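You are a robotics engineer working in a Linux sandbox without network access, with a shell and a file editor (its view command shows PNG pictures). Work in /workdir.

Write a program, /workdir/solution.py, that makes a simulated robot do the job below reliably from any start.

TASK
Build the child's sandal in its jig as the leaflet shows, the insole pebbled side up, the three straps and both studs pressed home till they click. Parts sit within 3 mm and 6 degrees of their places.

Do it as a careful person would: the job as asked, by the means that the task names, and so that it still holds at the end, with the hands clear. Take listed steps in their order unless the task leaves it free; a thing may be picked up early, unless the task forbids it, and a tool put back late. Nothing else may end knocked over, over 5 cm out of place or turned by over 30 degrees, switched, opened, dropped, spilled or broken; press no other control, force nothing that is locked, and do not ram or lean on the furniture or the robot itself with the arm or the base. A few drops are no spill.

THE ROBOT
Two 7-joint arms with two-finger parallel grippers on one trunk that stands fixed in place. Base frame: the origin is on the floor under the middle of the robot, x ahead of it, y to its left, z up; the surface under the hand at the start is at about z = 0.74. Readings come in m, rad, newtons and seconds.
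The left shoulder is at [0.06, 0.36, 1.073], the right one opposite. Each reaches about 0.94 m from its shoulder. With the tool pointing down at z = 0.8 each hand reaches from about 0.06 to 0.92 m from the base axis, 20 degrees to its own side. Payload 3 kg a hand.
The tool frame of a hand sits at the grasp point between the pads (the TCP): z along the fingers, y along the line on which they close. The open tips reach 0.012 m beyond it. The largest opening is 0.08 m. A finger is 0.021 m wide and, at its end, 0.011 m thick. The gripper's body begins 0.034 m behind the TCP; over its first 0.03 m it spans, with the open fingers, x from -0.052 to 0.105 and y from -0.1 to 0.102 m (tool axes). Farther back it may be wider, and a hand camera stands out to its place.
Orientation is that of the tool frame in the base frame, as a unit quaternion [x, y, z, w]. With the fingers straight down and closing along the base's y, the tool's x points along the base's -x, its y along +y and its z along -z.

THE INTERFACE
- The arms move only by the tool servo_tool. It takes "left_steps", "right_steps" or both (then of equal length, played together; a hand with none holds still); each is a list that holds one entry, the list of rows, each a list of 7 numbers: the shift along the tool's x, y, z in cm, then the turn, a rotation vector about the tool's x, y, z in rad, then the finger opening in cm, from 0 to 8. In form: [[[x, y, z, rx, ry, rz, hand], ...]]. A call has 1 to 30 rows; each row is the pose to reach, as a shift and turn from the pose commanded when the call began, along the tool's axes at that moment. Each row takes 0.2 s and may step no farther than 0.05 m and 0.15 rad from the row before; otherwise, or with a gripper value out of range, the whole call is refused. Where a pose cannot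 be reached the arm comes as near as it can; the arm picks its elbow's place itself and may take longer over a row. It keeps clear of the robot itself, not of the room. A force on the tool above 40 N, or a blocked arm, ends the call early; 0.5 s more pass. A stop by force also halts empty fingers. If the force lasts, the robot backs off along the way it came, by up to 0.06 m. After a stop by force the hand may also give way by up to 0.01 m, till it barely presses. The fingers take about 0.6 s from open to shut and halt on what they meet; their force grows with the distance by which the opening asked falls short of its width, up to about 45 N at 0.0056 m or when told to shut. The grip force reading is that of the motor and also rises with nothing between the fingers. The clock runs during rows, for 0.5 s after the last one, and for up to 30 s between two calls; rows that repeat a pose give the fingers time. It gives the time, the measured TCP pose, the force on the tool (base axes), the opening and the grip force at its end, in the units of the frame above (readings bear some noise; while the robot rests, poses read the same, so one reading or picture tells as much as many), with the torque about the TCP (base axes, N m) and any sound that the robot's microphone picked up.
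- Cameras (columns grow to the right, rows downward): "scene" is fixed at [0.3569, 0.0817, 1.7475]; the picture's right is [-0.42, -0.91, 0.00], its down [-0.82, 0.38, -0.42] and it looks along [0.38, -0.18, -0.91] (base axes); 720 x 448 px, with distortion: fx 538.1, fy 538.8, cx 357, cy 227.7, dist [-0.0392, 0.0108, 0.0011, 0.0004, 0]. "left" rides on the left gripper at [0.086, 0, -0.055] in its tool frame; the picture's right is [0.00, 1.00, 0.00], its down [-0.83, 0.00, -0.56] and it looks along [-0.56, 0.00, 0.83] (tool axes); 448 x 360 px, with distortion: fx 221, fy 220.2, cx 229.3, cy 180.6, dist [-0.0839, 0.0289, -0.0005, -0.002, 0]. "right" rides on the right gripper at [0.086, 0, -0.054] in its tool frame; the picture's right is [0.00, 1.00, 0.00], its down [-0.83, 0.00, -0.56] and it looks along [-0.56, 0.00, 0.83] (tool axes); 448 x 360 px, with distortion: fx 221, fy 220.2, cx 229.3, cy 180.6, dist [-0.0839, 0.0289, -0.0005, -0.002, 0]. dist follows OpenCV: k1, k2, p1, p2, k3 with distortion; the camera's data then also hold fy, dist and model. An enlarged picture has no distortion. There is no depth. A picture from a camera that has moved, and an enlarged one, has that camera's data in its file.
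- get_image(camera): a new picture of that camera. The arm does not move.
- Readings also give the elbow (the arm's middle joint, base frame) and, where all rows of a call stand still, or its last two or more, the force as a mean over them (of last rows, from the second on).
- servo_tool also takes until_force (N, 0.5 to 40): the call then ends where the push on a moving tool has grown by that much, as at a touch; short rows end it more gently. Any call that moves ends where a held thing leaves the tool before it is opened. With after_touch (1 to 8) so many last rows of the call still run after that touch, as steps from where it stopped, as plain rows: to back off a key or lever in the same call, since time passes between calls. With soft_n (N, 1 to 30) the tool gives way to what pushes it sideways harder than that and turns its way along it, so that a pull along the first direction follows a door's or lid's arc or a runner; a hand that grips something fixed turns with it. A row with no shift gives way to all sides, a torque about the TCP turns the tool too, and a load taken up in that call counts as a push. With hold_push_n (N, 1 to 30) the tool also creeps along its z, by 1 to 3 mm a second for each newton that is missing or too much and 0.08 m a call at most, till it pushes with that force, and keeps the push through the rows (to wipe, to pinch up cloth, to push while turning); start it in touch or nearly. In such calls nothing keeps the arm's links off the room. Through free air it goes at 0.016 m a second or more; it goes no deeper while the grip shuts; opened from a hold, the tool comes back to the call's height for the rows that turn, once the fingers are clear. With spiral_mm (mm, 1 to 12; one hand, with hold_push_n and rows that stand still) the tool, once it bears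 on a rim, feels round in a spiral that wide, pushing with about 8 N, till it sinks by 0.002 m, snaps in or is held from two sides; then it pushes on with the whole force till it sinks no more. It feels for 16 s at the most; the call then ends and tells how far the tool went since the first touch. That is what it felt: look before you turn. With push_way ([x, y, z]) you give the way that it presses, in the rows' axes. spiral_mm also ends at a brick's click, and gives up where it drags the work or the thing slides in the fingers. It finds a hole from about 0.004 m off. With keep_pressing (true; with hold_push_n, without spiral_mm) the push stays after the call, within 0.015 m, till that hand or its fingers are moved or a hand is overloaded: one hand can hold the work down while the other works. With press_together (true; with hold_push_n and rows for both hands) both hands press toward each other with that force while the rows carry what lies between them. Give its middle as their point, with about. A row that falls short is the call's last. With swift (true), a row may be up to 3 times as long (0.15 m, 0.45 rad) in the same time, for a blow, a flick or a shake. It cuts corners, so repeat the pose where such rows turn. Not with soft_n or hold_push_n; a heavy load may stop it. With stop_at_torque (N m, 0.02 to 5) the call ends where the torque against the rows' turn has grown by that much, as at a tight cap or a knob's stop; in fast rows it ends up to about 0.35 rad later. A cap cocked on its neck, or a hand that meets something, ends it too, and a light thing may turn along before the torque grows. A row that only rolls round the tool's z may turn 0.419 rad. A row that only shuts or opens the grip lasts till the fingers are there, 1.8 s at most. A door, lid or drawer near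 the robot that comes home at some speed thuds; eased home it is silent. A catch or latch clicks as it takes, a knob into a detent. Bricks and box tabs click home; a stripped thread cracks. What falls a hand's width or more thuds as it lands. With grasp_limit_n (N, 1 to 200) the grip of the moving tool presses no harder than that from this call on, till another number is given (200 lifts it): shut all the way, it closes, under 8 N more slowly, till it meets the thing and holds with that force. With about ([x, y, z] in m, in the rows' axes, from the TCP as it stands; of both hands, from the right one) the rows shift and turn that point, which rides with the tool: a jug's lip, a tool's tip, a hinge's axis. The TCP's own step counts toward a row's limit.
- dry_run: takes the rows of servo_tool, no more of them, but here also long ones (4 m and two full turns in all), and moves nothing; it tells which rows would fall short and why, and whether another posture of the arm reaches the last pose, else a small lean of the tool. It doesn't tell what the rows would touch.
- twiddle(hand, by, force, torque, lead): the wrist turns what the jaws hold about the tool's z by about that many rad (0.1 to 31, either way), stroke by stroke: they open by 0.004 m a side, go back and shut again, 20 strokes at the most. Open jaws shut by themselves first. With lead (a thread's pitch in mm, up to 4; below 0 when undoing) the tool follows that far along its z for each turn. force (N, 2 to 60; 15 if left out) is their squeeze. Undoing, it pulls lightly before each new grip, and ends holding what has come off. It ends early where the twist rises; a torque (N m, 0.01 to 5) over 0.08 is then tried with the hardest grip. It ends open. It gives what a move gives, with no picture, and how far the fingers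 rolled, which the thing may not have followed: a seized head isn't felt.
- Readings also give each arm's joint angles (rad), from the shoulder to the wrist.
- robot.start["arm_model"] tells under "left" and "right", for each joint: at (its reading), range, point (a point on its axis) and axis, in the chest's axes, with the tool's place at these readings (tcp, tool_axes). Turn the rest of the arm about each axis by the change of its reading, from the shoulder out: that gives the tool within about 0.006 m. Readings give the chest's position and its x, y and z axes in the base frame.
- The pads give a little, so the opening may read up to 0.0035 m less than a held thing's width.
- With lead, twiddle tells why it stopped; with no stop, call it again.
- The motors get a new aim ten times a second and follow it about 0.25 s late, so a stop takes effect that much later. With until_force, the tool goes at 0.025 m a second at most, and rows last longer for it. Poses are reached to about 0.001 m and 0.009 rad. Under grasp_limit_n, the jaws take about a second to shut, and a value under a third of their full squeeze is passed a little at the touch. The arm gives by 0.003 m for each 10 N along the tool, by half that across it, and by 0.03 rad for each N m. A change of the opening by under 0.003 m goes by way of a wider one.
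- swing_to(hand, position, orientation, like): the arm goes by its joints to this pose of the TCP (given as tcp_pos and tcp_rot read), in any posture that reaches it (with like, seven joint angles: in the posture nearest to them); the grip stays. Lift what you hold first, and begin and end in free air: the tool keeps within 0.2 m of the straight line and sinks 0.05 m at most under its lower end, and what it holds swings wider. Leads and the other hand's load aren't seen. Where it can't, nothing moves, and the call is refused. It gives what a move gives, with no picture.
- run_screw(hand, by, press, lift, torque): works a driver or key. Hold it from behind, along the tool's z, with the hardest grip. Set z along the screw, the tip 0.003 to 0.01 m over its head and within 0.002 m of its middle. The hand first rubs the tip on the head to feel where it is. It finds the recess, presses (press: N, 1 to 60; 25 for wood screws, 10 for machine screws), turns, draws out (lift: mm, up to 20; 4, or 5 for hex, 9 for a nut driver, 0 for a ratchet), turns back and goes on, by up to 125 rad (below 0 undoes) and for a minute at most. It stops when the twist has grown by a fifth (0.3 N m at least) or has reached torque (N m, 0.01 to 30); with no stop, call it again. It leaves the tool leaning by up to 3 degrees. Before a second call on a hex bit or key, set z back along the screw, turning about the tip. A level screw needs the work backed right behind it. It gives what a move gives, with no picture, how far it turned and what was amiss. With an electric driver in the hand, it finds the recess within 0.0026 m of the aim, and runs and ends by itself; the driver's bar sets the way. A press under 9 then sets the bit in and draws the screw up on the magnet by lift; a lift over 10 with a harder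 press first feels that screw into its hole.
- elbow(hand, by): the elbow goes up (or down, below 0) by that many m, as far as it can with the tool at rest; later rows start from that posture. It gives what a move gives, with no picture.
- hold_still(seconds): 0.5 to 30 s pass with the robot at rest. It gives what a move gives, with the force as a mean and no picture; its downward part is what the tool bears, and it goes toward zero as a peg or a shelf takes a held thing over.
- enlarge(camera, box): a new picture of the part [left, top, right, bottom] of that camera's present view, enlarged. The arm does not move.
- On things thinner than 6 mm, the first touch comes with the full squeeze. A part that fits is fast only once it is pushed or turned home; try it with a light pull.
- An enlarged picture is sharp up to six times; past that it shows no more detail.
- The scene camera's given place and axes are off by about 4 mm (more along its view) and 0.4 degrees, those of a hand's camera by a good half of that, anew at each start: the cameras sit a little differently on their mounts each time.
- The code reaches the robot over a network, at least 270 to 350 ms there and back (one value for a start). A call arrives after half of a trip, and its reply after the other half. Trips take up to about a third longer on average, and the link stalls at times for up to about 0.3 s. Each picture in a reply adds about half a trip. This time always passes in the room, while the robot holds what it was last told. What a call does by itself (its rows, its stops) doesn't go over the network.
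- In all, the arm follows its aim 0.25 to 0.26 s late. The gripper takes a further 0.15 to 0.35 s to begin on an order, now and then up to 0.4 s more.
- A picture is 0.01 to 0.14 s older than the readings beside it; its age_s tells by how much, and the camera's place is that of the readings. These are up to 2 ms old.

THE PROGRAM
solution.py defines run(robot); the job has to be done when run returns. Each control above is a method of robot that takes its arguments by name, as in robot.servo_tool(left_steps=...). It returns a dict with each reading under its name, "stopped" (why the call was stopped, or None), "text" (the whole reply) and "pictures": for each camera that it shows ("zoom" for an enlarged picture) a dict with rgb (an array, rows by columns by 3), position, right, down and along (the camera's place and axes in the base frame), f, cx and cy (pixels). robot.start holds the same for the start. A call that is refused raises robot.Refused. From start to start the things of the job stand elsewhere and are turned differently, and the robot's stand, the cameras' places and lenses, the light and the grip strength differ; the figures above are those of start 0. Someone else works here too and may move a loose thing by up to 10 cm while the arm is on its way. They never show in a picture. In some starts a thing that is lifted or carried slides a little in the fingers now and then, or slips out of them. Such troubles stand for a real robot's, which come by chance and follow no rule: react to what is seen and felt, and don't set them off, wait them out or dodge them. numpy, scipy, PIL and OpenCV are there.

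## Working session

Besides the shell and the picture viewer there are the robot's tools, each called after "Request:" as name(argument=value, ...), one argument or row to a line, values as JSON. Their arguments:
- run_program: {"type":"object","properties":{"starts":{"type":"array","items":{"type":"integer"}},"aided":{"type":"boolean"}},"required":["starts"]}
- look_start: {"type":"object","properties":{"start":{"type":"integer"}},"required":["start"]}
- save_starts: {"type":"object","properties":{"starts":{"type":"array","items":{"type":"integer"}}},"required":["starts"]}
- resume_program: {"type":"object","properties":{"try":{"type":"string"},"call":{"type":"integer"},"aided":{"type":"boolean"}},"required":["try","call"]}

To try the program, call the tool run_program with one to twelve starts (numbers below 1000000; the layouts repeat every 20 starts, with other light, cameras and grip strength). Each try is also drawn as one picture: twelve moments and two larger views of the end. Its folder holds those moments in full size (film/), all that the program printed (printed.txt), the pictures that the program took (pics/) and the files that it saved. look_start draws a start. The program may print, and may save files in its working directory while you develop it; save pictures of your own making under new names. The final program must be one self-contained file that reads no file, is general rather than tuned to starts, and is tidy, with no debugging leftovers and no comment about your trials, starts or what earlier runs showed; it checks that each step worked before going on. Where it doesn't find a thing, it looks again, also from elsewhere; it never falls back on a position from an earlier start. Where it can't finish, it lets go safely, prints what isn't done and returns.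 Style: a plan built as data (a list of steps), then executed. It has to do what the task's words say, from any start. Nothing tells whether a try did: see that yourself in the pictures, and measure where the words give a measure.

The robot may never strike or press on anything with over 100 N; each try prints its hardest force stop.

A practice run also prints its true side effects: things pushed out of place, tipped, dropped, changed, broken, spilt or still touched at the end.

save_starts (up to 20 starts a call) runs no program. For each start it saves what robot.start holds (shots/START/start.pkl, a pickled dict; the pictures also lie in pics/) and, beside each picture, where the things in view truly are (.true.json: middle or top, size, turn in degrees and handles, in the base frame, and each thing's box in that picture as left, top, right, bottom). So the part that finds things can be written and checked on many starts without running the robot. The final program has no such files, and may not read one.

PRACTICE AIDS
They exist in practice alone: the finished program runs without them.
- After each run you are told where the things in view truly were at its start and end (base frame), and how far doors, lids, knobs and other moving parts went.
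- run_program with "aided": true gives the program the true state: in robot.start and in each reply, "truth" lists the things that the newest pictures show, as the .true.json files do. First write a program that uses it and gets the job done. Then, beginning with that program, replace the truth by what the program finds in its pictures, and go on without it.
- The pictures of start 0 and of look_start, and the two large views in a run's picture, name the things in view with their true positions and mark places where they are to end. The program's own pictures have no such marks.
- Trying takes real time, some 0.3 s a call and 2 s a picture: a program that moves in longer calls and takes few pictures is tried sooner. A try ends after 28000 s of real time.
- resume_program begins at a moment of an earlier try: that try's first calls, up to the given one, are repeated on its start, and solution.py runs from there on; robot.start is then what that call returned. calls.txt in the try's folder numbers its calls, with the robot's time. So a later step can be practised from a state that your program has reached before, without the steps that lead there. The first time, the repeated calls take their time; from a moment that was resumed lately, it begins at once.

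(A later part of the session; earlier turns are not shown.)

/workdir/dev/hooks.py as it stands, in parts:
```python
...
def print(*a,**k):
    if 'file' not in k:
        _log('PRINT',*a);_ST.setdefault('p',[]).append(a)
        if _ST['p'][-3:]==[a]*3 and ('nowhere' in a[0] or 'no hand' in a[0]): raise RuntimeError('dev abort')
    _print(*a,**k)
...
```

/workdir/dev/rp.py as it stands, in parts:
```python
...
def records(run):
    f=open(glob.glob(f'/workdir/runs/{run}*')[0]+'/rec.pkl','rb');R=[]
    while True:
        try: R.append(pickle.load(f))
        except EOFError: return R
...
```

```bash
cd /workdir && cat src/20_shapes.py; cat dev/hooks.py; cat dev/x_drop.py; cat mk.sh
```

```text
# ---------------------------------------------------------------- shapes

class Mesh:
    """Solids lofted through loops of points. `solids` have the thing's colour, `trim` may not."""

    def __init__(self, solids, trim=()):
        points, faces, own = [], [], 0
        for number, (loops, endless) in enumerate([*solids, *trim]):
            loops = np.asarray(loops, float)
            corners = loops.reshape(-1, 3)
            tris = self._triangles(*loops.shape[:2], endless)
            if np.linalg.det(corners[tris] - corners.mean(0)).sum() < 0:
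                tris = tris[:, ::-1]
            faces.append(tris + sum(map(len, points)))
            points.append(corners)
            own += len(tris) * (number < len(solids))
        self.points, self.faces = np.vstack(points), np.vstack(faces)
        tris = self.points[self.faces]
        normals = np.cross(tris[:, 1] - tris[:, 0], tris[:, 2] - tris[:, 0])
        self.normals = unit(normals)

        sides = {}
        for number, face in enumerate(self.faces.tolist()):
            for a, b in zip(face, face[1:] + face[:1]):
                sides.setdefault((min(a, b), max(a, b)), []).append(number)
        edges = np.array([(*ends, both[0], both[-1]) for ends, both in sides.items()])
        bend = angle(self.normals[edges[:, 2]], self.normals[edges[:, 3]])
        self.edges, self.sharp = edges[bend > 0.5], bend[bend > 0.5] > 40
        self.own_edge = self.edges[:, 2] < own

        rng = np.random.default_rng(0)
        area = np.linalg.norm(normals[:own], axis=1)
        chosen = rng.choice(own, 2500, p=area / area.sum())
        self.cloud = np.einsum("nk,nkd->nd", rng.dirichlet(np.ones(3), 2500), tris[chosen])
        self.centre = (self.cloud.min(0) + self.cloud.max(0)) / 2
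        self.radius = np.linalg.norm(self.cloud - self.centre, axis=1).max()
        self.extent = np.linalg.norm(self.points - self.centre, axis=1).max()

    @staticmethod
    def _triangles(count, size, endless):
        ids = np.arange(count * size).reshape(count, size)
        quads = [(ids[i, j - 1], ids[i, j], ids[(i + 1) % count, j], ids[(i + 1) % count, j - 1])
                 for i in range(count if endless else count - 1) for j in range(size)]
        for cap in () if endless else (ids[0, ::-1], ids[-1]):
            quads += [(cap[j], cap[j + 1], cap[-j - 2], cap[-j - 1]) for j in range(size // 2 - 1)]
        return np.array([t for a, b, c, d in quads for t in ((a, b, c), (a, c, d))])

    def hides(self, eye, points, slack=0.5):
        """Which points this mesh hides from the eye; all in the mesh's own frame."""
        rays = points - eye
        hidden = np.zeros(len(points), bool)
        near = np.linalg.norm(np.cross(unit(rays), self.centre - eye), axis=1) < self.extent
        if near.any():
            tris = self.points[self.faces] - eye
            basis = np.linalg.inv(tris[np.linalg.det(tris) < -1e-3]).astype(np.float32)
            a, b, c = (rays[near].astype(np.float32) @ basis[:, :, k].T for k in range(3))
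            beyond = 1 + slack / np.linalg.norm(rays[near], axis=1, keepdims=True)
            hidden[near] = ((a > 0) & (b > 0) & (c > 0) & (a + b + c > beyond)).any(1)
        return hidden

    def contours(self, eye, spacing):
        """Points on the edges seen from the eye, their directions, and the outward
        direction at those on the outline of the coloured solids (zero at the others)."""
        start, end = self.points[self.edges[:, 0]], self.points[self.edges[:, 1]]
        normals = self.normals[self.edges[:, 2:]]
        facing = np.einsum("nkd,nd->nk", normals, eye - start) > 0
        outline = facing[:, 0] != facing[:, 1]
        length = np.linalg.norm(end - start, axis=1) * (outline | self.sharp & facing.any(1))
        total = np.cumsum(length)
        marks = np.arange(spacing / 2, total[-1], spacing)
        edge = np.searchsorted(total, marks)
        along = unit(end - start)[edge]
        points = end[edge] - along * (total[edge] - marks)[:, None]
        outward = normals[edge].sum(1) * (outline & self.own_edge)[edge, None]
        seen = ~self.hides(eye, points)
        return points[seen], along[seen], outward[seen]


def circle(radius, count=32):
    a = (np.arange(count) + 0.5) * 2 * np.pi / count
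    return radius * np.c_[np.cos(a), np.sin(a)]


def oblong(length, width, corner=0.0):
    signs = np.array([(1, 1), (-1, 1), (-1, -1), (1, -1)])
    centres = signs * (length / 2 - corner, width / 2 - corner)
    if not corner:
        return centres
    a = (np.arange(4)[:, None] + np.linspace(0, 1, 6)) * np.pi / 2
    return (centres[:, None] + corner * np.stack([np.cos(a), np.sin(a)], -1)).reshape(-1, 2)


def widened(polygon, by):
    along = unit(np.roll(polygon, -1, 0) - polygon)
    normal = np.c_[along[:, 1], -along[:, 0]]
    mitre = normal + np.roll(normal, 1, 0)
    return polygon + by * mitre / np.sum(mitre * normal, 1, keepdims=True)


def stack(levels, endless=False):
    return [np.c_[polygon, np.full(len(polygon), z)] for polygon, z in levels], endless


def prism(polygon, bottom, top):
    return stack([(polygon, bottom), (polygon, top)])


def lathe(profile, endless=False):
    return stack([(circle(r), z) for r, z in profile], endless)


LAST_X = (-101.6, -97.7, -90.7, -81.7, -71.7, -59.8, -45.8, -33.9, -21.9, -10.0, 2.0,
          14.0, 25.9, 37.9, 49.8, 60.8, 71.7, 81.7, 89.7, 95.7, 100.6)
LAST_LEFT = (10.0, 16.4, 22.3, 26.2, 27.9, 28.9, 29.5, 30.5, 31.5, 32.9, 34.4, 36.1, 37.3,
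             37.2, 36.9, 34.1, 30.4, 25.1, 19.3, 13.0, 4.3)
LAST_RIGHT = (-9.8, -16.2, -22.1, -26.0, -27.6, -27.9, -26.6, -25.6, -24.2, -25.0, -26.4,
              -30.3, -34.7, -38.2, -38.7, -38.5, -37.3, -34.1, -30.4, -25.5, -18.7)
LAST = np.vstack([(-104.0, 0.1), np.c_[LAST_X, LAST_RIGHT], (104.0, -7.5),
                  np.c_[LAST_X, LAST_LEFT][::-1]])
BED, RIM, INSERT, TAB, PLATE, BOARD = 16.0, 22.0, 8.0, 12.0, 12.0, 8.0
POCKET_FLOOR = 7.7
POCKETS = {"ring": (-69.0, 0.1), "shank": (-16.0, 4.0), "cushion": (46.0, -1.0)}
SOCKETS = {"heel strap": (-60.0, 0.6), "instep strap": (14.0, 1.8), "toe strap": (54.1, -0.8)}
HALF_SPAN = {"heel strap": 31.0, "instep strap": 37.6, "toe strap": 40.25}
POST_FOOT = {"instep strap": 49.3, "toe strap": 33.5}
BAND_WIDTH = {"instep strap": 24.0, "toe strap": 21.0}


def fence(corners, profile):
    """A wall along some corners of the sole's outline; the profile is (outward, height)."""
    return np.stack([np.c_[widened(LAST, out)[corners], np.full(len(corners), z)]
                     for out, z in profile], 1), False


def sole_mesh():
    rim = ((0, BED), (0, RIM), (-1.6, RIM), (-3, BED))
    solids = [prism(LAST, 0, BED), fence(range(-7, 8), rim), fence(range(11, 34), rim)]
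    socket = ((21.6, 10.4, 0), (21.6, 10.4, RIM), (18.5, 7.3, RIM), (15.5, 4.3, RIM - 2.5),
              (15.5, 4.3, 0))
    for (name, (x, y)), side in itertools.product(SOCKETS.items(), (1, -1)):
        at = (x, y + side * HALF_SPAN[name])
        solids.append(stack([(oblong(a, b) + at, z) for a, b, z in socket], endless=True))
    mouths = {"ring": circle(16.45), "shank": oblong(57.8, 17.7, 4.5),
              "cushion": oblong(31.8, 47.8, 9.5)}
    return Mesh(solids, [prism(mouths[n] + POCKETS[n], BED - 0.1, BED) for n in POCKETS])


def jig_mesh():
    guide = ((10.15, 0), (10.15, 10), (3, 10), (0.6, 6), (0.6, 0))
    return Mesh([prism(widened(LAST, 0.45), -0.1, 0)],
                [prism(oblong(248.8, 138.8), -PLATE, -0.1),
                 fence(range(-4, 5), guide), fence(range(17, 28), guide)])


def tabs(name):
    steps = ((13, 1.8, -TAB), (15, 3.8, 1 - TAB), (15, 3.8, 0))
    return [stack([(oblong(a, b) + (0, side * HALF_SPAN[name]), z) for a, b, z in steps])
            for side in (1, -1)]


def band(line, thickness):
    """The two faces of a band that follows a line in a plane."""
    along = unit(np.gradient(line, axis=0))
    out = np.c_[along[:, 1], -along[:, 0]] * thickness / 2
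    return line + out, line - out


def arch_mesh(name, upright, rise, flatness):
    a, half, foot = np.linspace(0, np.pi, 21), HALF_SPAN[name], POST_FOOT[name]
    arc = np.c_[half * np.sign(np.cos(a)) * np.abs(np.cos(a)) ** flatness,
                upright + rise * np.abs(np.sin(a)) ** flatness]
    outer, inner = band(np.vstack([(half, 0), arc, (-half, 0)]), 3.4)
    w = BAND_WIDTH[name] / 2
    loops = [[(w, *o), (-w, *o), (-w, *i), (w, *i)] for o, i in zip(outer, inner)]
    post = lathe([(2.9, foot), (2.9, foot + 6.2), (2.1, foot + 7)])
    return Mesh([(loops, False), *tabs(name), prism(circle(7.9, 16), foot - 3, foot)], [post])


def heel_mesh():
    a, half = np.linspace(0, np.pi, 19), HALF_SPAN["heel strap"]
    outer, inner = band(np.c_[-10.2 - 36.5 * np.sin(a), half * np.cos(a)], 3.8)
    loops = [[(*o, z), (*o, z - 16.1), (*i, z - 16.1), (*i, z)]
             for o, i, z in zip(outer, inner, 36.4 + 10.3 * np.sin(a))]
    legs = [prism(oblong(20.4, 3.8) + (0, y), 0, 36.4) for y in (half, -half)]
    return Mesh([(loops, False), *legs, *tabs("heel strap")])


def stud_mesh(r):
    return Mesh([lathe([(0.1, 7.5), (3.2, 7.5), (3.2, 1.2), (4.4, 0), (r, 0), (r, 8.6),
                        (0.85 * r, 10.4), (0.55 * r, 12.2), (0.1, 13)])])


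def strap_board_mesh():
    holders = [prism(oblong(28, 20) + (x, 50 + side * HALF_SPAN[name]), 0, 14)
               for name, x in (("heel strap", -60), ("instep strap", 30), ("toe strap", 112))
               for side in (1, -1)]
    pegs = [prism(circle(r, 8) + (118, y), 0, h) for y in (-36, -93) for r, h in ((7, 8), (3, 15))]
    stands = [prism(oblong(a, b) + at, 0, h) for a, b, at, h in (
        (5, 14, (-105, 50), 44), (24, 24, (-105, -90), 7.5), (11, 11, (-115, -30), 7.5),
        (48, 9, (-25, -90), 7.5), (22, 38, (52, -85), 7.5))]
    return Mesh([prism(oblong(300, 250), -BOARD, 0)], holders + pegs + stands)


def sole_board_mesh():
    rails = [prism(oblong(10, 220) + (x, 0), 0, 10) for x in (-57, 54)]
    return Mesh([prism(oblong(260, 250), -BOARD, 0)], rails)


def leaflet_mesh():
    return Mesh([stack([(oblong(193 - 190 * t, 420) + (96.5 + 39 * t, 0), 265 * t)
                        for t in np.linspace(0, 1, 25)])])


def finger_mesh(opening):
    levels = ((9, 0, 14.3, 12), (9, 0, 14.3, -6), (9, 7, 15, -6.1), (11, 16, 25.5, -23),
              (11, 11, 25.5, -34))
    return Mesh([stack([(oblong(2 * w, b - a) + (0, side * (opening + a + b) / 2), z)
                        for w, a, b, z in levels]) for side in (1, -1)])


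@dataclass
class Kind:
    """What a thing looks like. `turns` is its symmetry about its z: 1, 2, or 0 if round.
    `flips` says it is the same upside down; `flat` that it only ever lies flat; `swing` is how
    far it may be turned from facing the robot."""
    mesh: Mesh
    colour: str
    turns: int = 1
    flips: bool = False
    flat: bool = False
    swing: int = 180

    def twins(self, step=15):
        """All the poses, in the thing's own frame, that look alike."""
        spins = [turn(Z, a) for a in range(0, 360, 360 // self.turns if self.turns else step)]
        flip = shift(z=INSERT) @ turn(X, 180)
        return np.array(spins + [s @ flip for s in spins if self.flips])


KINDS = {
    "jig": Kind(jig_mesh(), "yellow", flat=True),
    "strap board": Kind(strap_board_mesh(), "wood", flat=True),
    "sole board": Kind(sole_board_mesh(), "wood", turns=2, flat=True),
    "leaflet": Kind(leaflet_mesh(), "paper", flat=True, swing=30),
    "sole": Kind(sole_mesh(), "black"),
    "insole": Kind(Mesh([prism(widened(LAST, -3.85), 0, 6.8)]), "blue"),
    "cushion": Kind(Mesh([prism(oblong(30, 46, 8.8), 0, INSERT)]), "green", turns=2, flips=True),
    "shank": Kind(Mesh([prism(oblong(56, 16, 4), 0, INSERT)]), "steel", turns=2, flips=True),
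    "ring": Kind(Mesh([lathe([(15.55, 0), (15.55, INSERT), (10.2, INSERT), (9.25, INSERT - 1),
                              (9.25, 0)], endless=True)]), "orange", turns=0, flips=True),
    "core": Kind(Mesh([prism(circle(8.5), 0, INSERT)]), "purple", turns=0, flips=True),
    "toe strap": Kind(arch_mesh("toe strap", 14.1, 16.3, 1.09), "grey", turns=2),
    "instep strap": Kind(arch_mesh("instep strap", 12.0, 34.0, 1.0), "teal", turns=2),
    "heel strap": Kind(heel_mesh(), "red"),
    "pink stud": Kind(stud_mesh(9.5), "pink", turns=0),
    "yellow stud": Kind(stud_mesh(11.0), "yellow", turns=0),
}


# ================= development hooks (not part of the final program)
import pickle as _pk, time as _tm, traceback as _tb
_LOG=[None];_ST={'n':0,'clock':0,'truth':{}}
def _log(*a):
    if _LOG[0] is None: _LOG[0]=open('dev.txt','w')
    def f(x):
        if isinstance(x,np.ndarray): return np.array2string(x,precision=1,suppress_small=True,separator=',').replace(' ','')
        return f'{x:.2f}' if isinstance(x,float) else str(x)
    print(f"[{_ST['n']} {_ST['clock']:.0f}s]",*map(f,a),file=_LOG[0],flush=True)
def _d(name,at):
    c=apply(at,KINDS[name].mesh.centre);return f'({c[0]:.1f},{c[1]:.1f},{c[2]:.1f}) y{np.degrees(np.arctan2(at[1,0],at[0,0])):.1f} t{angle(at[:3,2],Z):.1f}'
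def _e(T): return np.r_[T[:3,3],np.degrees(rotvec(T))]
_KN={id(k):n for n,k in KINDS.items()}
def _pack(r):
    r=dict(r);r['pictures']={k:{**p,'rgb':cv2.imencode('.png',p['rgb'])[1]} for k,p in (r.get('pictures') or {}).items()};return r
class _Rec:
    def __init__(s,robot,save=True):
        _ST.setdefault('start',robot.start);s._r=robot;s.start=robot.start;s.Refused=robot.Refused;s._f=open('rec.pkl','wb') if save else None
        if save: _pk.dump(('start',{},_pack(robot.start)),s._f)
    def __getattr__(s,name):
        def call(**kw):
            _ST['n']+=1
            try: r=getattr(s._r,name)(**kw)
            except s.Refused as x:
                _log('REFUSED',name,str(x)[:300])
                if s._f: _pk.dump((name,kw,str(x)),s._f);s._f.flush()
                raise
            if s._f: _pk.dump((name,kw,_pack(r)),s._f);s._f.flush()
            _ST['clock']=r.get('clock',_ST['clock'])
            if r['stopped'] and 'as much as was asked' not in r['stopped']: _log('STOP',r['stopped'][:200])
            for l in r['text'].split('\n'):
                if 'sound' in l.lower() or 'heard' in l.lower() or 'microphone' in l.lower(): _log('SOUND',l[:200])
            return r
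        return call
def _wrap(owner,name,after=None,before=None):
    g=globals() if owner is None else None
    old=g[name] if g else getattr(owner,name)
    def new(*a,**k):
        if before: before(*a,**k)
        t=_tm.process_time();r=old(*a,**k)
        if after: after(r,_tm.process_time()-t,*a,**k)
        return r
    if g: g[name]=new
    else: setattr(owner,name,new)
_G=lambda f:[None if g is None else round(g,2) for g in f.grades]
_wrap(Bench,'sightings',lambda r,t,s,n,*a,**k:_log('sight',n,[(_d(n,f.pose),round(float(f.grade),2)) for f in r[:3]],t))
_wrap(Bench,'find_jig',lambda r,t,s:_log('jig',_d('jig',s.places['jig']),'leaflet',_d('leaflet',s.places['leaflet']),*[np.r_[h.camera.error[:3,3],1000*rotvec(h.camera.error)] for h in s.hands],t))
_wrap(Bench,'survey',lambda r,t,s:_log('boards',*[_d(n,s.places[n]) for n in BOARDS],t))
_wrap(Bench,'measure',lambda r,t,s,n,*a:_log('measure',n,r,_d(n,s.places[n]),[round(agreement(v,KINDS[n],s.places[n],s.shapes(n)) or -1,2) for v in s.views[n]],t))
_MF=[]
def _meas(s,n,*a):
    if not _MF: _MF.append(open('meas.pkl','wb'))
    _pk.dump((_ST['n'],n,dict(s.places)),_MF[0]);_MF[0].flush()
_wrap(Bench,'measure',None,_meas)
_wrap(Builder,'plan',lambda r,t,s,st:_log('plan',r[0],r[1].hand.side,'final' if r[1].final else 'stage '+_d(r[0],r[1].goal)+f' gap{r[1].gap} slack{r[1].grasp.slack}',f'w{r[1].grasp.width} tilt {angle((s.bench.places[r[0]]@r[1].grasp.tool)[:3,2],-Z):.0f}/{angle((r[1].goal@r[1].grasp.tool)[:3,2],-Z):.0f}',t))
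_wrap(Builder,'pick',lambda r,t,s,n,c:_log('picked',n,c.hand.opening))
def _pre(s,h,*a,**k): _ST['held']=h.load.held.copy()
_wrap(Builder,'check_load',lambda r,t,s,h:_log('load','shift',apply(h.load.held,h.load.kind.mesh.centre)-apply(_ST['held'],h.load.kind.mesh.centre),'rot',np.degrees(rotvec(h.load.held@inv(_ST['held']))),'open',h.opening),_pre)
_wrap(Builder,'offset',lambda r,t,s,st:_log('offset',st.part,np.array(r),apply(s.bench.places[st.part],KINDS[st.part].mesh.centre)-apply(s.goal(st),KINDS[st.part].mesh.centre),'base',_d(st.base,s.bench.places[st.base])) if r[0]<25 else None)
_wrap(Builder,'press',None,lambda s,st:_log('PRESS',st.part))
def _save(r,t,s,st):
    b=s.bench;_pk.dump(dict(places=b.places,done=list(s.done),errors=[h.camera.error for h in b.hands],aims=[(h.aim,h.asked) for h in b.hands],active=[h.side for h in b.active]),open(f"state{_ST['n']}.pkl",'wb'));_log('DONE',st.part)
_wrap(Builder,'fit',_save)
_wrap(Hand,'feel',lambda r,t,s,w,f,*a,**k:_log('felt',f,'at',(s.tool-w)[:3,3],s.force) if r else None)
Builder.note=lambda s,*a:_log(*a)
_print=print
def print(*a,**k):
    if 'file' not in k:
        _log('PRINT',*a);_ST.setdefault('p',[]).append(a)
        if _ST['p'][-3:]==[a]*3 and ('nowhere' in a[0] or 'no hand' in a[0]): raise RuntimeError('dev abort')
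    _print(*a,**k)
_run=run
def run(robot,save=True):
    t=_tm.time()
    try: _run(_Rec(robot,save))
    except Exception:
        _log(_tb.format_exc()[-900:])
    _log('END real',_tm.time()-t,'cpu',_tm.process_time())

_rng=[None];_dropped=set();_swing=Hand.swing
def _dswing(s,target,posture):
    if s.load and s.load.name not in _dropped and np.linalg.norm((target-s.aim)[:2,3])>60:
        _dropped.add(s.load.name);t=_rng[0].uniform(.15,.9)
        path=s.arm.forward(np.linspace(s.posture,posture,30))[0];path=between([s.aim,*path[3::3][:-1],target],1e9,1e9)
        path=between([s.aim,*path],38,8);k=max(1,int(t*len(path)));p=path[:k+2];rel=inv(s.aim)@p
        rows=np.c_[rel[:,:3,3]/10,rotvec(rel),np.where(np.arange(len(p))>=k-1,min(8,s.opening/10+.6),0)]
        if len(rows)<=30 and np.linalg.norm(rows[:,3:6],axis=1).max()<2.5:
            s.call('servo_tool',**{s.side+'_steps':[rows.tolist()]});s.aim=p[-1];s.set_fingers(0)
            _log('DROPPED',s.load.name,p[min(k,len(p)-1)][:3,3]);_swing(s,target,posture)
            raise Trouble('dev drop')
    return _swing(s,target,posture)
Hand.swing=_dswing
def _run(robot):
    _rng[0]=np.random.default_rng(int(1e4*abs(robot.start['left_tcp_pos'][0]))+SEED)
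    builder=Builder(robot);bench=builder.bench;bench.find_jig();bench.survey()
    for step in PLAN:
        try:
            if isinstance(step,Fitting):
                if step.base in builder.done or step.base=='jig': builder.fit(step)
            else: builder.check(Check(tuple(p for p in step.parts if p in builder.done)))
        except (Trouble,RuntimeError) as t:
            _log('GAVE UP',getattr(step,'part',''),t);_ST['p']=[];builder.make_safe()
    for hand in bench.active: bench.glide(hand,hand.park)
    _print('done:',list(builder.done))
SEED=0
#!/bin/bash
cd /workdir; cat src/*.py > solution.py; if [ "$1" != final ]; then cat dev/hooks.py >> solution.py; fi; if [ -n "$2" ]; then cat $2 >> solution.py; fi; python3 -c "import solution"
```

```bash
cd /workdir && cat dev/rp.py dev/calls.py dev/v1.py dev/m1.py dev/sub.py; grep -n -E "insole" runs/023_start16/dev.txt | cut -c1-190 | head -30
```

```text
import sys,pickle,cv2,os,glob,numpy as np
sys.path.insert(0,'/workdir');sys.path.insert(0,'/workdir/dev')
def records(run):
    f=open(glob.glob(f'/workdir/runs/{run}*')[0]+'/rec.pkl','rb');R=[]
    while True:
        try: R.append(pickle.load(f))
        except EOFError: return R
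def unpack(r):
    r=dict(r);r['pictures']={k:{**p,'rgb':cv2.imdecode(p['rgb'],1)} for k,p in r['pictures'].items()};return r
class End(BaseException): pass
class Replay:
    class Refused(Exception): pass
    def __init__(s,run,upto=10**9):
        s.R=records(run);s.start=unpack(s.R[0][2]);s.k=0;s.upto=upto
    def __getattr__(s,name):
        def call(**kw):
            s.k+=1
            if s.k>=len(s.R) or s.k>s.upto: raise End('end')
            n,a,r=s.R[s.k]
            if n!=name: raise End(f'diverged at {s.k}: {name} vs {n}')
            if isinstance(r,str): raise s.Refused(r)
            return unpack(r)
        return call
def views(run,errs=None):
    import load as L
    R=records(run);st=unpack(R[0][2]);cams={h:L.Camera(st['pictures'][h],L.toolof(st,h),80) for h in L.HANDS};V={}
    if errs is None:
        import re
        for l in open(glob.glob(f'/workdir/runs/{run}*')[0]+'/dev.txt'):
            if '] jig (' in l: errs=[np.array(eval(x)) for x in re.findall(r'\[[-0-9.,]+\]',l)[-2:]]
    for h,e in zip(L.HANDS,errs or []): cams[h].error=L.nudge(np.eye(4),np.r_[e[:3],np.array(e[3:])/1000],np.zeros(3))
    for h in L.HANDS:
        cams[h].mounts+=[L.inv(L.toolof(r,h))@L.camera_pose(r['pictures'][h]) for n,a,r in R if not isinstance(r,str) and h in r['pictures'] and h+'_tcp_pos' in r]
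    for k,(n,a,r) in enumerate(R[1:],1):
        if isinstance(r,str): continue
        st.update(r)
        if n=='enlarge':
            h=a['camera'];V[k]=L.View(cams[h],unpack(r)['pictures']['zoom'],L.toolof(st,h),1000*st[h+'_opening'])
    try:
        n0,_,pl=pickle.load(open(glob.glob(f'/workdir/runs/{run}*')[0]+'/meas.pkl','rb'))
        n0=int([l for l in open(glob.glob(f'/workdir/runs/{run}*')[0]+'/dev.txt') if '] jig (' in l][0][1:].split()[0])
        for h in L.HANDS: cams[h].balance([v for k,v in V.items() if 6<k<=n0 and v.camera is cams[h]],L.apply(pl['jig'],L.BARE_PLATE))
    except Exception as e: print('no balance',e)
    return V,cams
def measures(run):
    """(call, name, pose, ok, views, others) of each logged measure"""
    import load as L,re
    d=glob.glob(f'/workdir/runs/{run}*')[0];V,c=views(run);M=[]
    f=open(d+'/meas.pkl','rb')
    while True:
        try: M.append(pickle.load(f))
        except EOFError: break
    logs=[m for m in (re.match(r'\[(\d+) \d+s\] measure (.*) (True|False) ',l) for l in open(d+'/dev.txt')) if m]
    for i,((n0,name,places),m) in enumerate(zip(M,logs)):
        n=int(m[1]);after=M[i+1][2].get(name) if i+1<len(M) else None
        yield n,name,places[name],m[3]=='True',[V[j] for j in V if n0<j<=n],[(L.KINDS[k].mesh,a) for k,a in places.items() if k!=name],places
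from rp import *
from scipy.spatial.transform import Rotation as Ro
R=records(sys.argv[1]);np.set_printoptions(precision=1,suppress=True,linewidth=200)
for k in range(int(sys.argv[2]),min(len(R),int(sys.argv[3])+1)):
    n,a,r=R[k]
    if isinstance(r,str): print(k,n,'REFUSED',r);continue
    if n=='servo_tool':
        h='left' if 'left_steps' in a else 'right';rows=np.array(a[h+'_steps'][0])
        print(k,f"{r['clock']:.0f}",h[0],len(rows),np.r_[rows[-1,:3]*10,np.degrees(rows[-1,3:6]),rows[-1,6]*10],'->',1000*np.array(r[h+'_tcp_pos']),np.array(r[h+'_ft_force']),round(1000*r[h+'_opening'],1),*[f'{x}={v}' for x,v in a.items() if 'steps' not in x],(r['stopped'] or '')[:18])
    else: print(k,n,a if n!='enlarge' else a['box'])
from load import *
from rp import *
V,c=views(sys.argv[1]);ks=list(map(int,sys.argv[2:]))
mont([draw(V[k],[]) for k in ks],'../pics/m.png',min(4,len(ks)),.9)
from load import *
from rp import *
# m1.py run:call ... : the views of the measure that ended at that call, with the fit and the true-ish pose drawn
ims=[]
for a in sys.argv[1:]:
    run,ks=a.split(':');ks=list(map(int,ks.split(',')))
    M=list(measures(run))
    for i,(n,name,at,ok,vs,others,places) in enumerate(M):
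        if n in ks:
            f=fit_at_rest(KINDS[name],at,vs,others);print(n,name,desc(name,at),'->',desc(name,f.pose),f.grades)
            ims+=[draw(v,[(KINDS[name].mesh,f.pose)]) for v in vs]
mont(ims,'../pics/m.png',2 if len(ims)<5 else 3,1.0 if len(ims)<5 else .8)
def sub(p,*pairs):
    p='/workdir/'+p;s=open(p).read()
    for a,b in zip(pairs[::2],pairs[1::2]):
        assert s.count(a)==1,(p,a,s.count(a));s=s.replace(a,b)
    open(p,'w').write(s)
def cut(p,a,b,new):
    p='/workdir/'+p;s=open(p).read();i=s.index(a);j=s.index(b,i) if b else len(s)
    open(p,'w').write(s[:i]+new+s[j:])
4:[53 94s] sight insole [('(715.1,357.9,761.3) y2.2 t1.8', 0.81)] 0.72
181:[538 1032s] measure insole True (712.2,372.5,761.9) y-3.4 t0.1 [0.91, 0.9] 0.77
182:[538 1032s] plan insole left final w50.3 tilt 0/0 0.08
184:[542 1042s] PRINT insole: the fingers met something by the insole; looking again.
185:[548 1050s] measure insole True (712.7,372.5,761.6) y-3.4 t0.1 [0.92, 0.89] 0.47
186:[548 1050s] plan insole left final w50.3 tilt 20/20 0.08
188:[552 1060s] PRINT insole: the fingers met something by the insole; looking again.
189:[558 1069s] measure insole True (712.6,372.3,761.1) y-3.3 t0.6 [0.82, 0.81] 0.48
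190:[558 1069s] plan insole left final w50.3 tilt 30/30 0.08
192:[562 1082s] PRINT insole: the fingers met something by the insole; looking again.
193:[568 1091s] measure insole True (712.8,371.8,761.2) y-3.4 t0.1 [0.9, 0.87] 0.50
194:[568 1091s] plan insole left final w50.3 tilt 0/0 0.11
196:[572 1100s] PRINT insole: the fingers met something by the insole; looking again.
197:[578 1108s] measure insole True (713.1,371.8,761.1) y-3.4 t0.3 [0.91, 0.84] 0.54
198:[578 1108s] plan insole left final w50.3 tilt 30/30 0.13
200:[582 1121s] PRINT insole: the fingers met something by the insole; looking again.
201:[588 1131s] measure insole True (713.5,367.6,761.2) y-3.2 t0.2 [0.92, 0.84] 0.48
202:[588 1131s] plan insole left final w50.3 tilt 20/20 0.12
204:[592 1141s] PRINT insole: the fingers met something by the insole; looking again.
205:[598 1150s] measure insole True (715.0,363.6,761.7) y-3.3 t0.2 [0.85, 0.89] 0.56
206:[598 1150s] plan insole left final w50.3 tilt 30/30 0.12
208:[602 1164s] PRINT insole: the fingers met something by the insole; looking again.
209:[608 1174s] measure insole True (715.5,362.7,761.4) y-3.4 t0.1 [0.88, 0.87] 0.54
210:[608 1174s] plan insole left final w50.3 tilt 20/20 0.12
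212:[612 1183s] PRINT insole: the fingers met something by the insole; looking again.
213:[618 1191s] measure insole True (715.4,362.6,760.9) y-3.2 t0.7 [0.78, 0.77] 0.51
214:[618 1191s] plan insole left final w50.3 tilt 10/10 0.12
216:[622 1202s] PRINT insole: the fingers met something by the insole; looking again.
217:[628 1211s] measure insole True (715.7,362.4,761.0) y-3.3 t0.2 [0.9, 0.83] 0.50
218:[628 1211s] plan insole left final w50.3 tilt 20/20 0.13
```

```bash
cd /workdir && for s in 2 7 16; do echo "== $s"; grep -n -B3 -A1 "met something by the insole" runs/023_start$s/dev.txt | cut -c1-170 | head -14; done; grep -c "met something by" runs/02[0-3]*/dev.txt | grep -v ":0"
```

```text
== 2
152-[450 859s] measure insole True (678.7,336.0,761.5) y-26.2 t6.5 [0.95, 0.92] 0.93
153-[450 859s] plan insole left final w50.3 tilt 6/0 0.08
154-[456 871s] felt 5 at [0.8,0.7,11.4] [-0.9,-1.,0.4]
155:[456 871s] PRINT insole: the fingers met something by the insole; looking again.
156-[462 880s] measure insole True (678.6,335.8,762.0) y-25.3 t6.2 [0.91, 0.84] 0.92
== 7
477-[1089 1949s] measure insole True (661.3,60.8,771.4) y-0.0 t0.7 [0.86, 0.93] 0.57
478-[1089 1949s] plan insole left stage (659.1,355.2,761.4) y-0.0 t0.0 gap2.0 slack0.0 w50.3 tilt 10/10 1.68
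479-[1097 1965s] felt 5 at [0.2,0.2,12.2] [-0.5,0.8,-0.4]
480:[1097 1965s] PRINT sole: the fingers met something by the insole; looking again.
481-[1103 1974s] measure sole True (662.4,60.4,762.1) y-0.5 t0.2 [0.72, 0.75] 0.78
--
483-[1107 1982s] measure insole True (662.0,60.8,770.7) y-0.2 t0.2 [0.88, 0.86] 0.57
484-[1107 1982s] plan insole left stage (659.1,355.2,761.6) y-0.2 t0.2 gap2.0 slack0.0 w50.3 tilt 10/10 1.70
485-[1112 1992s] felt 5 at [0.8,-0.4,13.5] [-1.3,0.7,1.7]
486:[1112 1992s] PRINT sole: the fingers met something by the insole; looking again.
487-[1118 2001s] measure sole True (662.3,60.5,762.7) y-0.5 t0.4 [0.7, 0.76] 0.71
--
489-[1122 2009s] measure insole True (662.1,60.7,770.6) y-0.1 t0.2 [0.87, 0.84] 0.61
490-[1122 2009s] plan insole left stage (659.1,355.2,761.6) y-0.1 t0.2 gap2.0 slack0.0 w50.3 tilt 10/10 1.76
== 16
181-[538 1032s] measure insole True (712.2,372.5,761.9) y-3.4 t0.1 [0.91, 0.9] 0.77
182-[538 1032s] plan insole left final w50.3 tilt 0/0 0.08
183-[542 1042s] felt 8 at [0.,0.3,9.1] [-0.5,1.6,0.5]
184:[542 1042s] PRINT insole: the fingers met something by the insole; looking again.
185-[548 1050s] measure insole True (712.7,372.5,761.6) y-3.4 t0.1 [0.92, 0.89] 0.47
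186-[548 1050s] plan insole left final w50.3 tilt 20/20 0.08
187-[552 1060s] felt 8 at [0.3,0.3,6.5] [-0.1,0.3,0.1]
188:[552 1060s] PRINT insole: the fingers met something by the insole; looking again.
189-[558 1069s] measure insole True (712.6,372.3,761.1) y-3.3 t0.6 [0.82, 0.81] 0.48
190-[558 1069s] plan insole left final w50.3 tilt 30/30 0.08
191-[562 1082s] felt 8 at [-0.3,2.,8.1] [-0.9,0.4,1.2]
192:[562 1082s] PRINT insole: the fingers met something by the insole; looking again.
193-[568 1091s] measure insole True (712.8,371.8,761.2) y-3.4 t0.1 [0.9, 0.87] 0.50
194-[568 1091s] plan insole left final w50.3 tilt 0/0 0.11
runs/023_start16/dev.txt:15
runs/023_start2/dev.txt:2
runs/023_start7/dev.txt:8
```

```bash
cd /workdir/dev && export OMP_NUM_THREADS=1 OPENBLAS_NUM_THREADS=1 && python3 calls.py 023_start16 533 548; python3 v1.py 023_start16 535 538 541 545; head -20 ../runs/023_start16/dev.txt | cut -c1-200
```

```text
533 enlarge [91, 66, 366, 287]
534 swing_to {'hand': 'right', 'like': [-0.5463641171846717, -0.444724886561888, 0.009905129588721914, 2.7226928698076613, 0.005562819864482841, 0.8635999693822969, -0.5406665293735018], 'position': [0.38, -0.55, 1.0], 'orientation': [0.0, 1.0, 0.0, 6.123233995736766e-17]}
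535 swing_to {'hand': 'left', 'like': [0.002626658159867224, 0.29238697903446076, 0.0010631566491715897, 2.046956278740967, -0.00046029084797250284, 0.8020944381058231, 0.0034711890834953074], 'position': [0.6514061369824475, 0.35815385683037837, 0.937116474423477], 'orientation': [0.0, 1.0, 0.0, 6.123233995736766e-17]}
536 enlarge [114, 84, 344, 268]
537 swing_to {'hand': 'left', 'like': [-0.09419565012405683, 0.4730736122833484, 0.0011407531439687833, 1.7640391849843793, -0.0006857490860169218, 0.9043250918603702, -1.6640442204755725], 'position': [0.7153178688069953, 0.42161013153093113, 0.9371226098552099], 'orientation': [0.7071067811865477, 0.7071067811865475, -4.329780281177467e-17, 4.3297802811774664e-17]}
538 enlarge [114, 84, 343, 268]
539 swing_to {'hand': 'left', 'like': [-0.02943384999504602, 0.5810989582024739, 0.001314957536441728, 1.883218626883523, -0.0009304439745470958, 0.679250875379721, -0.08744777746529042], 'position': [0.6945560399722851, 0.37820671150233265, 0.8370334400460047], 'orientation': [0.029674343590933575, 0.9995590493901344, -0.00013609645734792466, -0.001059052639112651]}
540 1038 l 2 [ 0.   0.   0.  -0.  -0.  -0.  58.3] -> [694.4 378.3 836.5] [ 0.3 -0.7 -0.5] 58.1 
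541 enlarge [32, 45, 414, 352]
542 1042 l 12 [-0.1  0.  56.1 -0.  -0.  -0.  58.3] -> [694.6 378.5 790.1] [-0.5  1.6  0.5] 58.1 until_force=8 stopped in row 12 
543 1043 l 2 [  0.1  -0.  -46.9  -0.   -0.   -0.   58.3] -> [694.4 379.1 837. ] [ 0.8  0.2 -0.8] 58.1 
544 swing_to {'hand': 'left', 'like': [-0.022113982470598183, 0.2842093485338054, 0.0010608561789814221, 2.0574047401930864, -0.0004492211828366687, 0.7998236019972284, -0.02127627111695851], 'position': [0.6485144244504767, 0.3727268945445386, 0.9377413851154481], 'orientation': [0.0, 1.0, 0.0, 6.123233995736766e-17]}
545 1046 l 2 [ 0.  0.  0.  0.  0.  0. 80.] -> [648.3 372.9 937.6] [ 0.1 -0.1  0.3] 80.1 
546 enlarge [114, 83, 343, 267]
547 swing_to {'hand': 'left', 'like': [-0.11667660773466307, 0.4683593872890408, 0.001137737126659488, 1.7699005174873255, -0.0006787326377125717, 0.9031779792471073, -1.686529269731765], 'position': [0.7124281447888393, 0.4361706029958237, 0.9377401288831585], 'orientation': [0.7071067811865477, 0.7071067811865475, -4.329780281177467e-17, 4.3297802811774664e-17]}
548 enlarge [115, 83, 344, 267]
[4 4s] sight jig [('(716.9,67.5,752.0) y0.1 t0.0', 0.43), ('(716.9,67.5,752.0) y0.1 t0.0', 0.43), ('(723.3,-508.0,752.0) y5.2 t0.0', 0.19)] 2.18
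[36 59s] jig (715.1,64.3,752.0) y0.0 t0.0 leaflet (1053.4,89.9,872.5) y-7.2 t0.0 [-3.,-1.9,-2.4,2.1,-4.2,0.8] [-1.9,0.2,-3.6,-1.1,2.5,3.9] 7.51
[53 94s] sight sole [('(719.6,233.6,768.0) y2.6 t0.0', 0.53)] 1.35
[53 94s] sight insole [('(715.1,357.9,761.3) y2.2 t1.8', 0.81)] 0.72
[53 94s] sight cushion [('(766.4,-240.8,763.3) y-0.0 t18.0', 0.67)] 0.55
[53 94s] sight shank [('(689.5,-244.9,760.6) y0.1 t13.0', 0.68)] 0.51
[53 94s] sight ring [('(609.5,-245.4,759.8) y-4.2 t0.5', 0.58)] 0.21
[53 94s] sight core [('(599.4,-185.1,759.8) y-42.4 t0.0', 0.65)] 0.25
[53 94s] sight toe strap [('(586.5,-101.1,770.7) y28.6 t0.7', 0.61)] 0.56
[53 94s] sight instep strap [('(741.7,-54.0,779.1) y-59.8 t0.7', 0.62)] 0.63
[53 94s] sight heel strap [('(668.7,-187.6,759.1) y18.2 t46.0', 0.73)] 3.13
[53 94s] sight pink stud [('(899.9,-226.7,746.4) y-12.6 t0.0', 0.8)] 0.27
[53 94s] sight yellow stud [('(859.6,-302.7,747.4) y34.1 t0.0', 0.63)] 0.30
[53 94s] boards (714.0,-155.5,744.0) y0.0 t0.0 (717.4,293.5,744.0) y2.4 t0.0 10.87
[57 109s] measure sole True (719.6,233.4,768.7) y2.5 t0.3 [0.64, 0.68] 0.70
[57 109s] plan sole left final w58.3 tilt 0/0 0.07
[64 127s] picked sole 58.40
[67 132s] DROPPED sole [705.1,185.5,800.1]
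[69 135s] PRINT sole: dev drop; looking again.
[75 145s] measure sole False (715.4,64.6,768.1) y-0.1 t0.2 [0.02, 0.0] 3.98Traceback (most recent call last):
  File "/workdir/dev/v1.py", line 4, in <module>
    mont([draw(V[k],[]) for k in ks],'../pics/m.png',min(4,len(ks)),.9)
               ~^^^
KeyError: 535
```

View /workdir/pics/m.png

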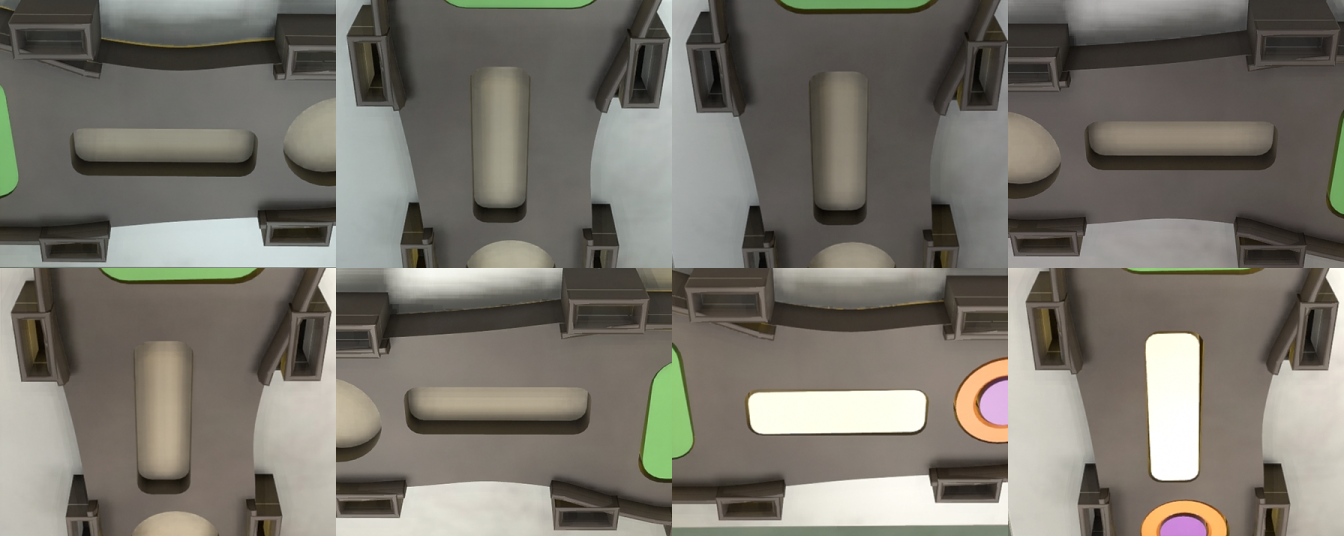

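```bash
cd /workdir/dev && export OMP_NUM_THREADS=1 OPENBLAS_NUM_THREADS=1 && python3 v1.py 023_start16 536 538 541; python3 - <<'E'
from rp import *
R=records('023_start16')
print(R[542][2]['text'][:1500])
E
```

```text
clock: 1041.8
left_tcp_pos: [0.6946, 0.3785, 0.7901]
left_tcp_rot: [0.03, 1.0, -0.001, -0.002]
left_ft_force: [-0.5, 1.6, 0.5]
left_wrist_torque: [-0.03, 0.0, -0.01]
left_opening: 0.0581
left_grasp_force: 0.0
left_joint angles: [-0.019, 0.677, -0.01, 1.862, 0.014, 0.604, -0.098]
left_elbow: [0.3223, 0.366, 1.2678]
right_tcp_pos: [0.3798, -0.5499, 0.9999]
right_tcp_rot: [-0.001, 1.0, 0.0, 0.0]
right_ft_force: [-0.5, -0.6, -0.5]
right_wrist_torque: [0.0, -0.02, 0.0]
right_opening: 0.08
right_grasp_force: 0.0
right_joint angles: [-0.527, -0.445, -0.009, 2.724, -0.005, 0.862, -0.532]
right_elbow: [0.0094, -0.3301, 1.3954]
left joints allow a turn about the tool's z of: [4.189, -2.618]
chest position: [0.0001, -0.0, 1.073]
chest axes: [[1.0, 0.0, 0.0], [0.0, 1.0, 0.0], [0.0, 0.0, 1.0]]
stops so far: 1, the hardest at 40 N
stopped in row 12 (left hand): the force on the tool changed by as much as was asked; the commanded pose now lies on the row's line, as far along as the tool got
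```

View /workdir/pics/m.png

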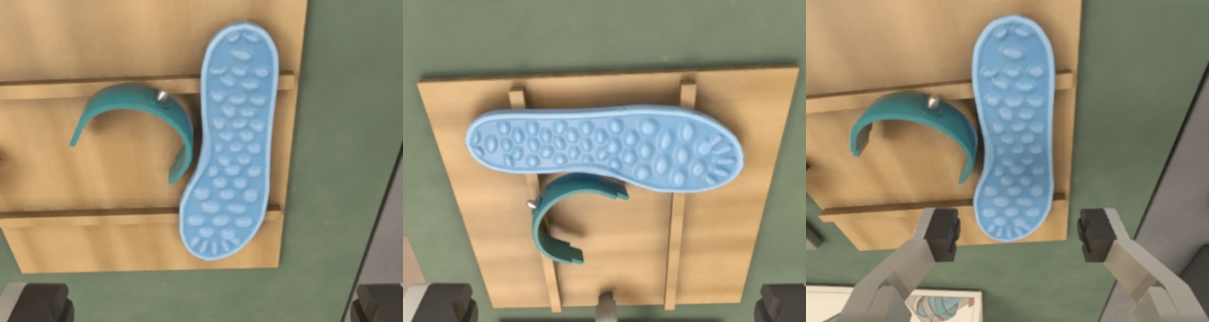

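```bash
cd /workdir && sed -n 20,180p runs/023_start16/dev.txt | grep -v -E "mouth|push |hold |load " | cut -c1-165 | head -120
```

```text
[75 145s] measure sole False (715.4,64.6,768.1) y-0.1 t0.2 [0.02, 0.0] 3.98
[80 160s] measure sole False (715.4,64.6,768.1) y-0.1 t0.2 [0.01, 0.0] 3.86
[84 169s] sight sole [('(722.7,191.7,765.6) y2.0 t0.0', 0.56)] 0.96
[89 180s] measure sole True (721.7,190.4,768.7) y2.1 t0.2 [0.65, 0.69] 0.70
[89 180s] plan sole left final w58.3 tilt 0/0 0.07
[96 195s] picked sole 58.00
[123 234s] measure sole True (713.4,64.1,762.6) y0.2 t0.1 [0.73, 0.7] 0.76
[123 234s] offset sole [1.4,0.2] [-1.4,0.,-0.4] base (715.1,64.3,752.0) y0.0 t0.0
[123 234s] DONE sole
[128 244s] measure cushion True (766.9,-240.0,759.5) y0.0 t0.3 [0.9, 0.93] 0.54
[128 244s] plan cushion right final w30 tilt 20/20 0.20
[135 261s] picked cushion 28.90
[137 265s] STOP stopped in row 8 (right hand): the force on the tool passed its limit at 40 N (the readings are from after the stop); the commanded pose is now the m
[138 267s] DROPPED cushion [766.1,39.7,824.6]
[140 269s] PRINT cushion: dev drop; looking again.
[145 278s] measure cushion False (759.2,63.9,760.2) y0.1 t0.1 [-1, -1] 1.41
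[150 291s] measure cushion False (759.2,63.9,760.2) y0.1 t0.1 [-1, -1] 1.87
[154 299s] sight cushion [('(802.4,-56.3,760.7) y-20.8 t39.4', 0.9)] 0.57
[159 312s] measure cushion True (804.5,-55.5,760.0) y-19.2 t42.4 [0.88, 0.83] 1.17
[163 321s] measure instep strap True (720.4,-21.5,762.0) y-86.4 t86.0 [0.77, 0.77] 2.69
[163 321s] plan instep strap left stage (591.6,504.8,771.6) y-62.3 t16.0 gap4.0 slack0.0 w3.6 tilt 21/49 8.36
[172 348s] picked instep strap 4.50
[175 354s] DROPPED instep strap [705.3,311.3,785.3]
[177 358s] PRINT cushion: dev drop; looking again.
[182 368s] measure cushion True (804.5,-55.7,760.3) y-19.6 t36.1 [0.73, 0.93] 1.14
[182 368s] plan cushion left stage (716.8,204.9,752.0) y0.0 t0.0 gap4.0 slack0.0 w46 tilt 26/10 1.95
[190 392s] picked cushion 44.90
[201 409s] felt 3.50 at [0.7,0.3,1.6] [-0.8,-0.1,2.]
[210 422s] measure cushion True (716.1,204.8,751.8) y0.5 t0.0 [0.76, 0.83] 0.59
[210 422s] plan cushion left final w30 tilt 0/0 0.10
[217 436s] picked cushion 28.80
[226 447s] felt 3 at [0.3,0.3,0.3] [-0.5,0.3,0.]
[235 460s] measure cushion True (758.9,63.8,767.5) y0.5 t14.1 [0.85, 0.67] 1.08
[235 460s] offset cushion [3.9,14.1] [-0.8,-0.3,3.8] base (713.7,64.2,763.0) y0.2 t0.0
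[235 460s] PRESS cushion
[251 490s] measure cushion True (758.7,64.0,764.1) y0.5 t0.0 [0.93, 0.83] 0.62
[251 490s] offset cushion [1.1,0.3] [-1.,0.,0.4] base (713.7,64.0,763.0) y0.2 t0.0
[251 490s] DONE cushion
[256 500s] measure shank True (690.3,-244.5,759.5) y0.1 t0.7 [0.95, 0.92] 0.51
[256 500s] plan shank right final w56 tilt 1/0 0.09
[263 514s] picked shank 55.00
[266 520s] DROPPED shank [721.1,-117.1,815.3]
[268 523s] PRINT shank: dev drop; looking again.
[274 532s] measure shank False (697.9,68.5,759.1) y0.1 t0.3 [-1, -1] 1.53
[279 546s] measure shank False (697.9,68.5,759.1) y0.1 t0.3 [-1, -1] 1.98
[283 553s] sight shank [('(718.3,-169.3,750.6) y-0.1 t0.0', 0.84)] 0.53
[288 565s] measure shank True (718.7,-168.0,751.7) y-0.3 t0.0 [0.88, 0.81] 0.58
[292 571s] measure heel strap True (669.7,-186.7,759.4) y18.4 t45.2 [0.78, 0.86] 0.99
[292 571s] plan heel strap right stage (593.1,-375.1,766.7) y18.3 t10.2 gap4.0 slack0.0 w65.8 tilt 15/20 4.89
[299 589s] picked heel strap 65.30
[302 594s] DROPPED heel strap [649.2,-279.6,814.7]
[304 598s] PRINT shank: dev drop; looking again.
[310 608s] measure shank True (718.8,-167.9,751.4) y-0.3 t0.0 [0.91, 0.83] 0.53
[310 608s] plan shank right final w56 tilt 0/0 0.08
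[317 623s] picked shank 55.00
[335 647s] measure shank True (697.3,68.6,763.5) y-0.4 t0.0 [0.98, 0.98] 0.58
[335 647s] offset shank [0.7,0.4] [-0.7,-0.2,-0.2] base (713.9,64.0,763.0) y-0.1 t0.0
[335 647s] DONE shank
[339 654s] measure ring True (609.3,-243.9,760.2) y11.6 t0.4 [0.76, 0.77] 0.62
[339 654s] plan ring right final w31.1 tilt 0/0 0.21
[343 663s] felt 8 at [0.5,0.2,15.2] [0.4,-0.3,0.2]
[343 663s] PRINT ring: the fingers met something by the ring; looking again.
[349 671s] measure ring True (609.6,-244.0,759.8) y27.5 t0.3 [0.73, 0.79] 0.62
[349 671s] plan ring right final w31.1 tilt 0/0 0.21
[354 681s] felt 5 at [-0.,0.1,4.7] [-0.8,-0.2,0.1]
[354 681s] PRINT ring: the fingers met something by the ring; looking again.
[360 690s] measure ring True (609.6,-243.8,759.7) y32.0 t0.2 [0.82, 0.77] 0.65
[360 690s] plan ring right final w31.1 tilt 0/0 0.21
[365 701s] felt 5 at [0.9,0.1,6.4] [-0.1,0.1,1.]
[365 701s] PRINT ring: the fingers met something by the ring; looking again.
[371 710s] measure ring True (606.5,-241.3,759.5) y45.2 t0.1 [0.8, 0.81] 0.68
[371 710s] plan ring right final w31.1 tilt 0/0 0.21
[378 728s] picked ring 29.70
[381 734s] DROPPED ring [653.7,10.6,803.5]
[383 738s] PRINT ring: dev drop; looking again.
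[389 746s] measure ring False (645.1,65.1,759.1) y-169.2 t0.1 [-1, -1] 1.83
[393 756s] measure ring False (645.1,65.1,759.1) y-169.2 t0.1 [-1, -1] 2.00
[397 765s] sight ring [('(656.2,-3.8,755.2) y62.6 t0.0', 0.73)] 0.39
[401 771s] measure ring True (656.1,-3.4,755.6) y59.3 t0.5 [0.82, 0.83] 0.71
[401 771s] plan ring left final w31.1 tilt 0/0 0.18
[409 790s] picked ring 29.90
[428 814s] measure ring True (644.5,65.2,763.9) y61.0 t0.2 [0.66, 0.72] 0.89
[428 814s] offset ring [0.5,0.2] [0.1,0.5,0.2] base (713.4,64.0,763.0) y0.1 t0.0
[428 814s] DONE ring
[432 822s] measure core True (599.6,-184.9,759.6) y-9.0 t0.0 [0.57, 0.55] 1.92
[432 822s] plan core left final w17 tilt 0/0 0.32
[439 839s] picked core 15.60
[442 846s] DROPPED core [646.9,6.1,803.4]
[444 849s] PRINT core: dev drop; looking again.
[450 858s] measure core False (644.7,65.0,760.4) y116.9 t0.3 [-1, -1] 1.16
[454 867s] measure core False (644.7,65.0,760.4) y116.9 t0.3 [-1, -1] 2.12
[458 876s] sight core [('(645.5,-22.3,743.4) y12.3 t0.0', 0.69)] 0.37
[462 884s] measure core True (645.7,-21.3,744.5) y-7.0 t0.0 [0.76, 0.83] 0.70
[466 890s] measure toe strap True (585.9,-101.5,770.5) y28.9 t0.3 [0.64, 0.55] 2.32
[466 890s] plan toe strap left stage (749.6,494.9,762.8) y28.9 t0.0 gap4.0 slack0.0 w21.0 tilt 0/0 5.47
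[473 908s] picked toe strap 20.20
[476 914s] DROPPED toe strap [736.9,194.8,836.]
[478 917s] PRINT core: dev drop; looking again.
[483 925s] measure core True (645.5,-21.8,744.0) y-25.9 t0.7 [0.8, 0.84] 0.67
[483 925s] plan core left stage (551.8,214.8,744.1) y-115.9 t0.7 gap4.0 slack5 w17.0 tilt 0/0 4.08
[490 945s] picked core 15.60
[495 958s] felt 3.50 at [-0.1,0.5,1.1] [-0.3,-0.3,0.6]
[504 970s] measure core True (551.1,215.6,744.3) y-93.2 t0.0 [0.82, 0.76] 0.71
[504 970s] plan core right final w17 tilt 0/0 0.43
[512 990s] picked core 15.60
[520 1002s] felt 3 at [-0.4,-0.1,0.4] [-0.1,-0.2,-0.5]
[529 1015s] measure core True (644.7,65.5,763.8) y-28.8 t0.0 [0.95, 0.89] 0.69
[529 1015s] offset core [0.7,0.] [-0.7,0.1,0.1] base (645.4,65.4,763.7) y0.1 t0.0
[529 1015s] DONE core
[533 1021s] check cushion [0.9399443095189207, 0.9126275732896387] (np.float64(1.366932624883392), np.float64(0.21242755175382655))
[533 1021s] check shank [0.8889241427131293, 0.9108612778328603] (np.float64(0.5026079640492738), np.float64(0.5154003355407343))
[533 1021s] check ring [0.8101932660629454, 0.8590309609092083] (np.float64(0.33055936592306934), np.float64(0.00334549021772834))
[533 1021s] check core [0.7157905718988542, 0.80687422887301] (np.float64(0.4673284838982595), np.float64(0.003320434708334874))
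```

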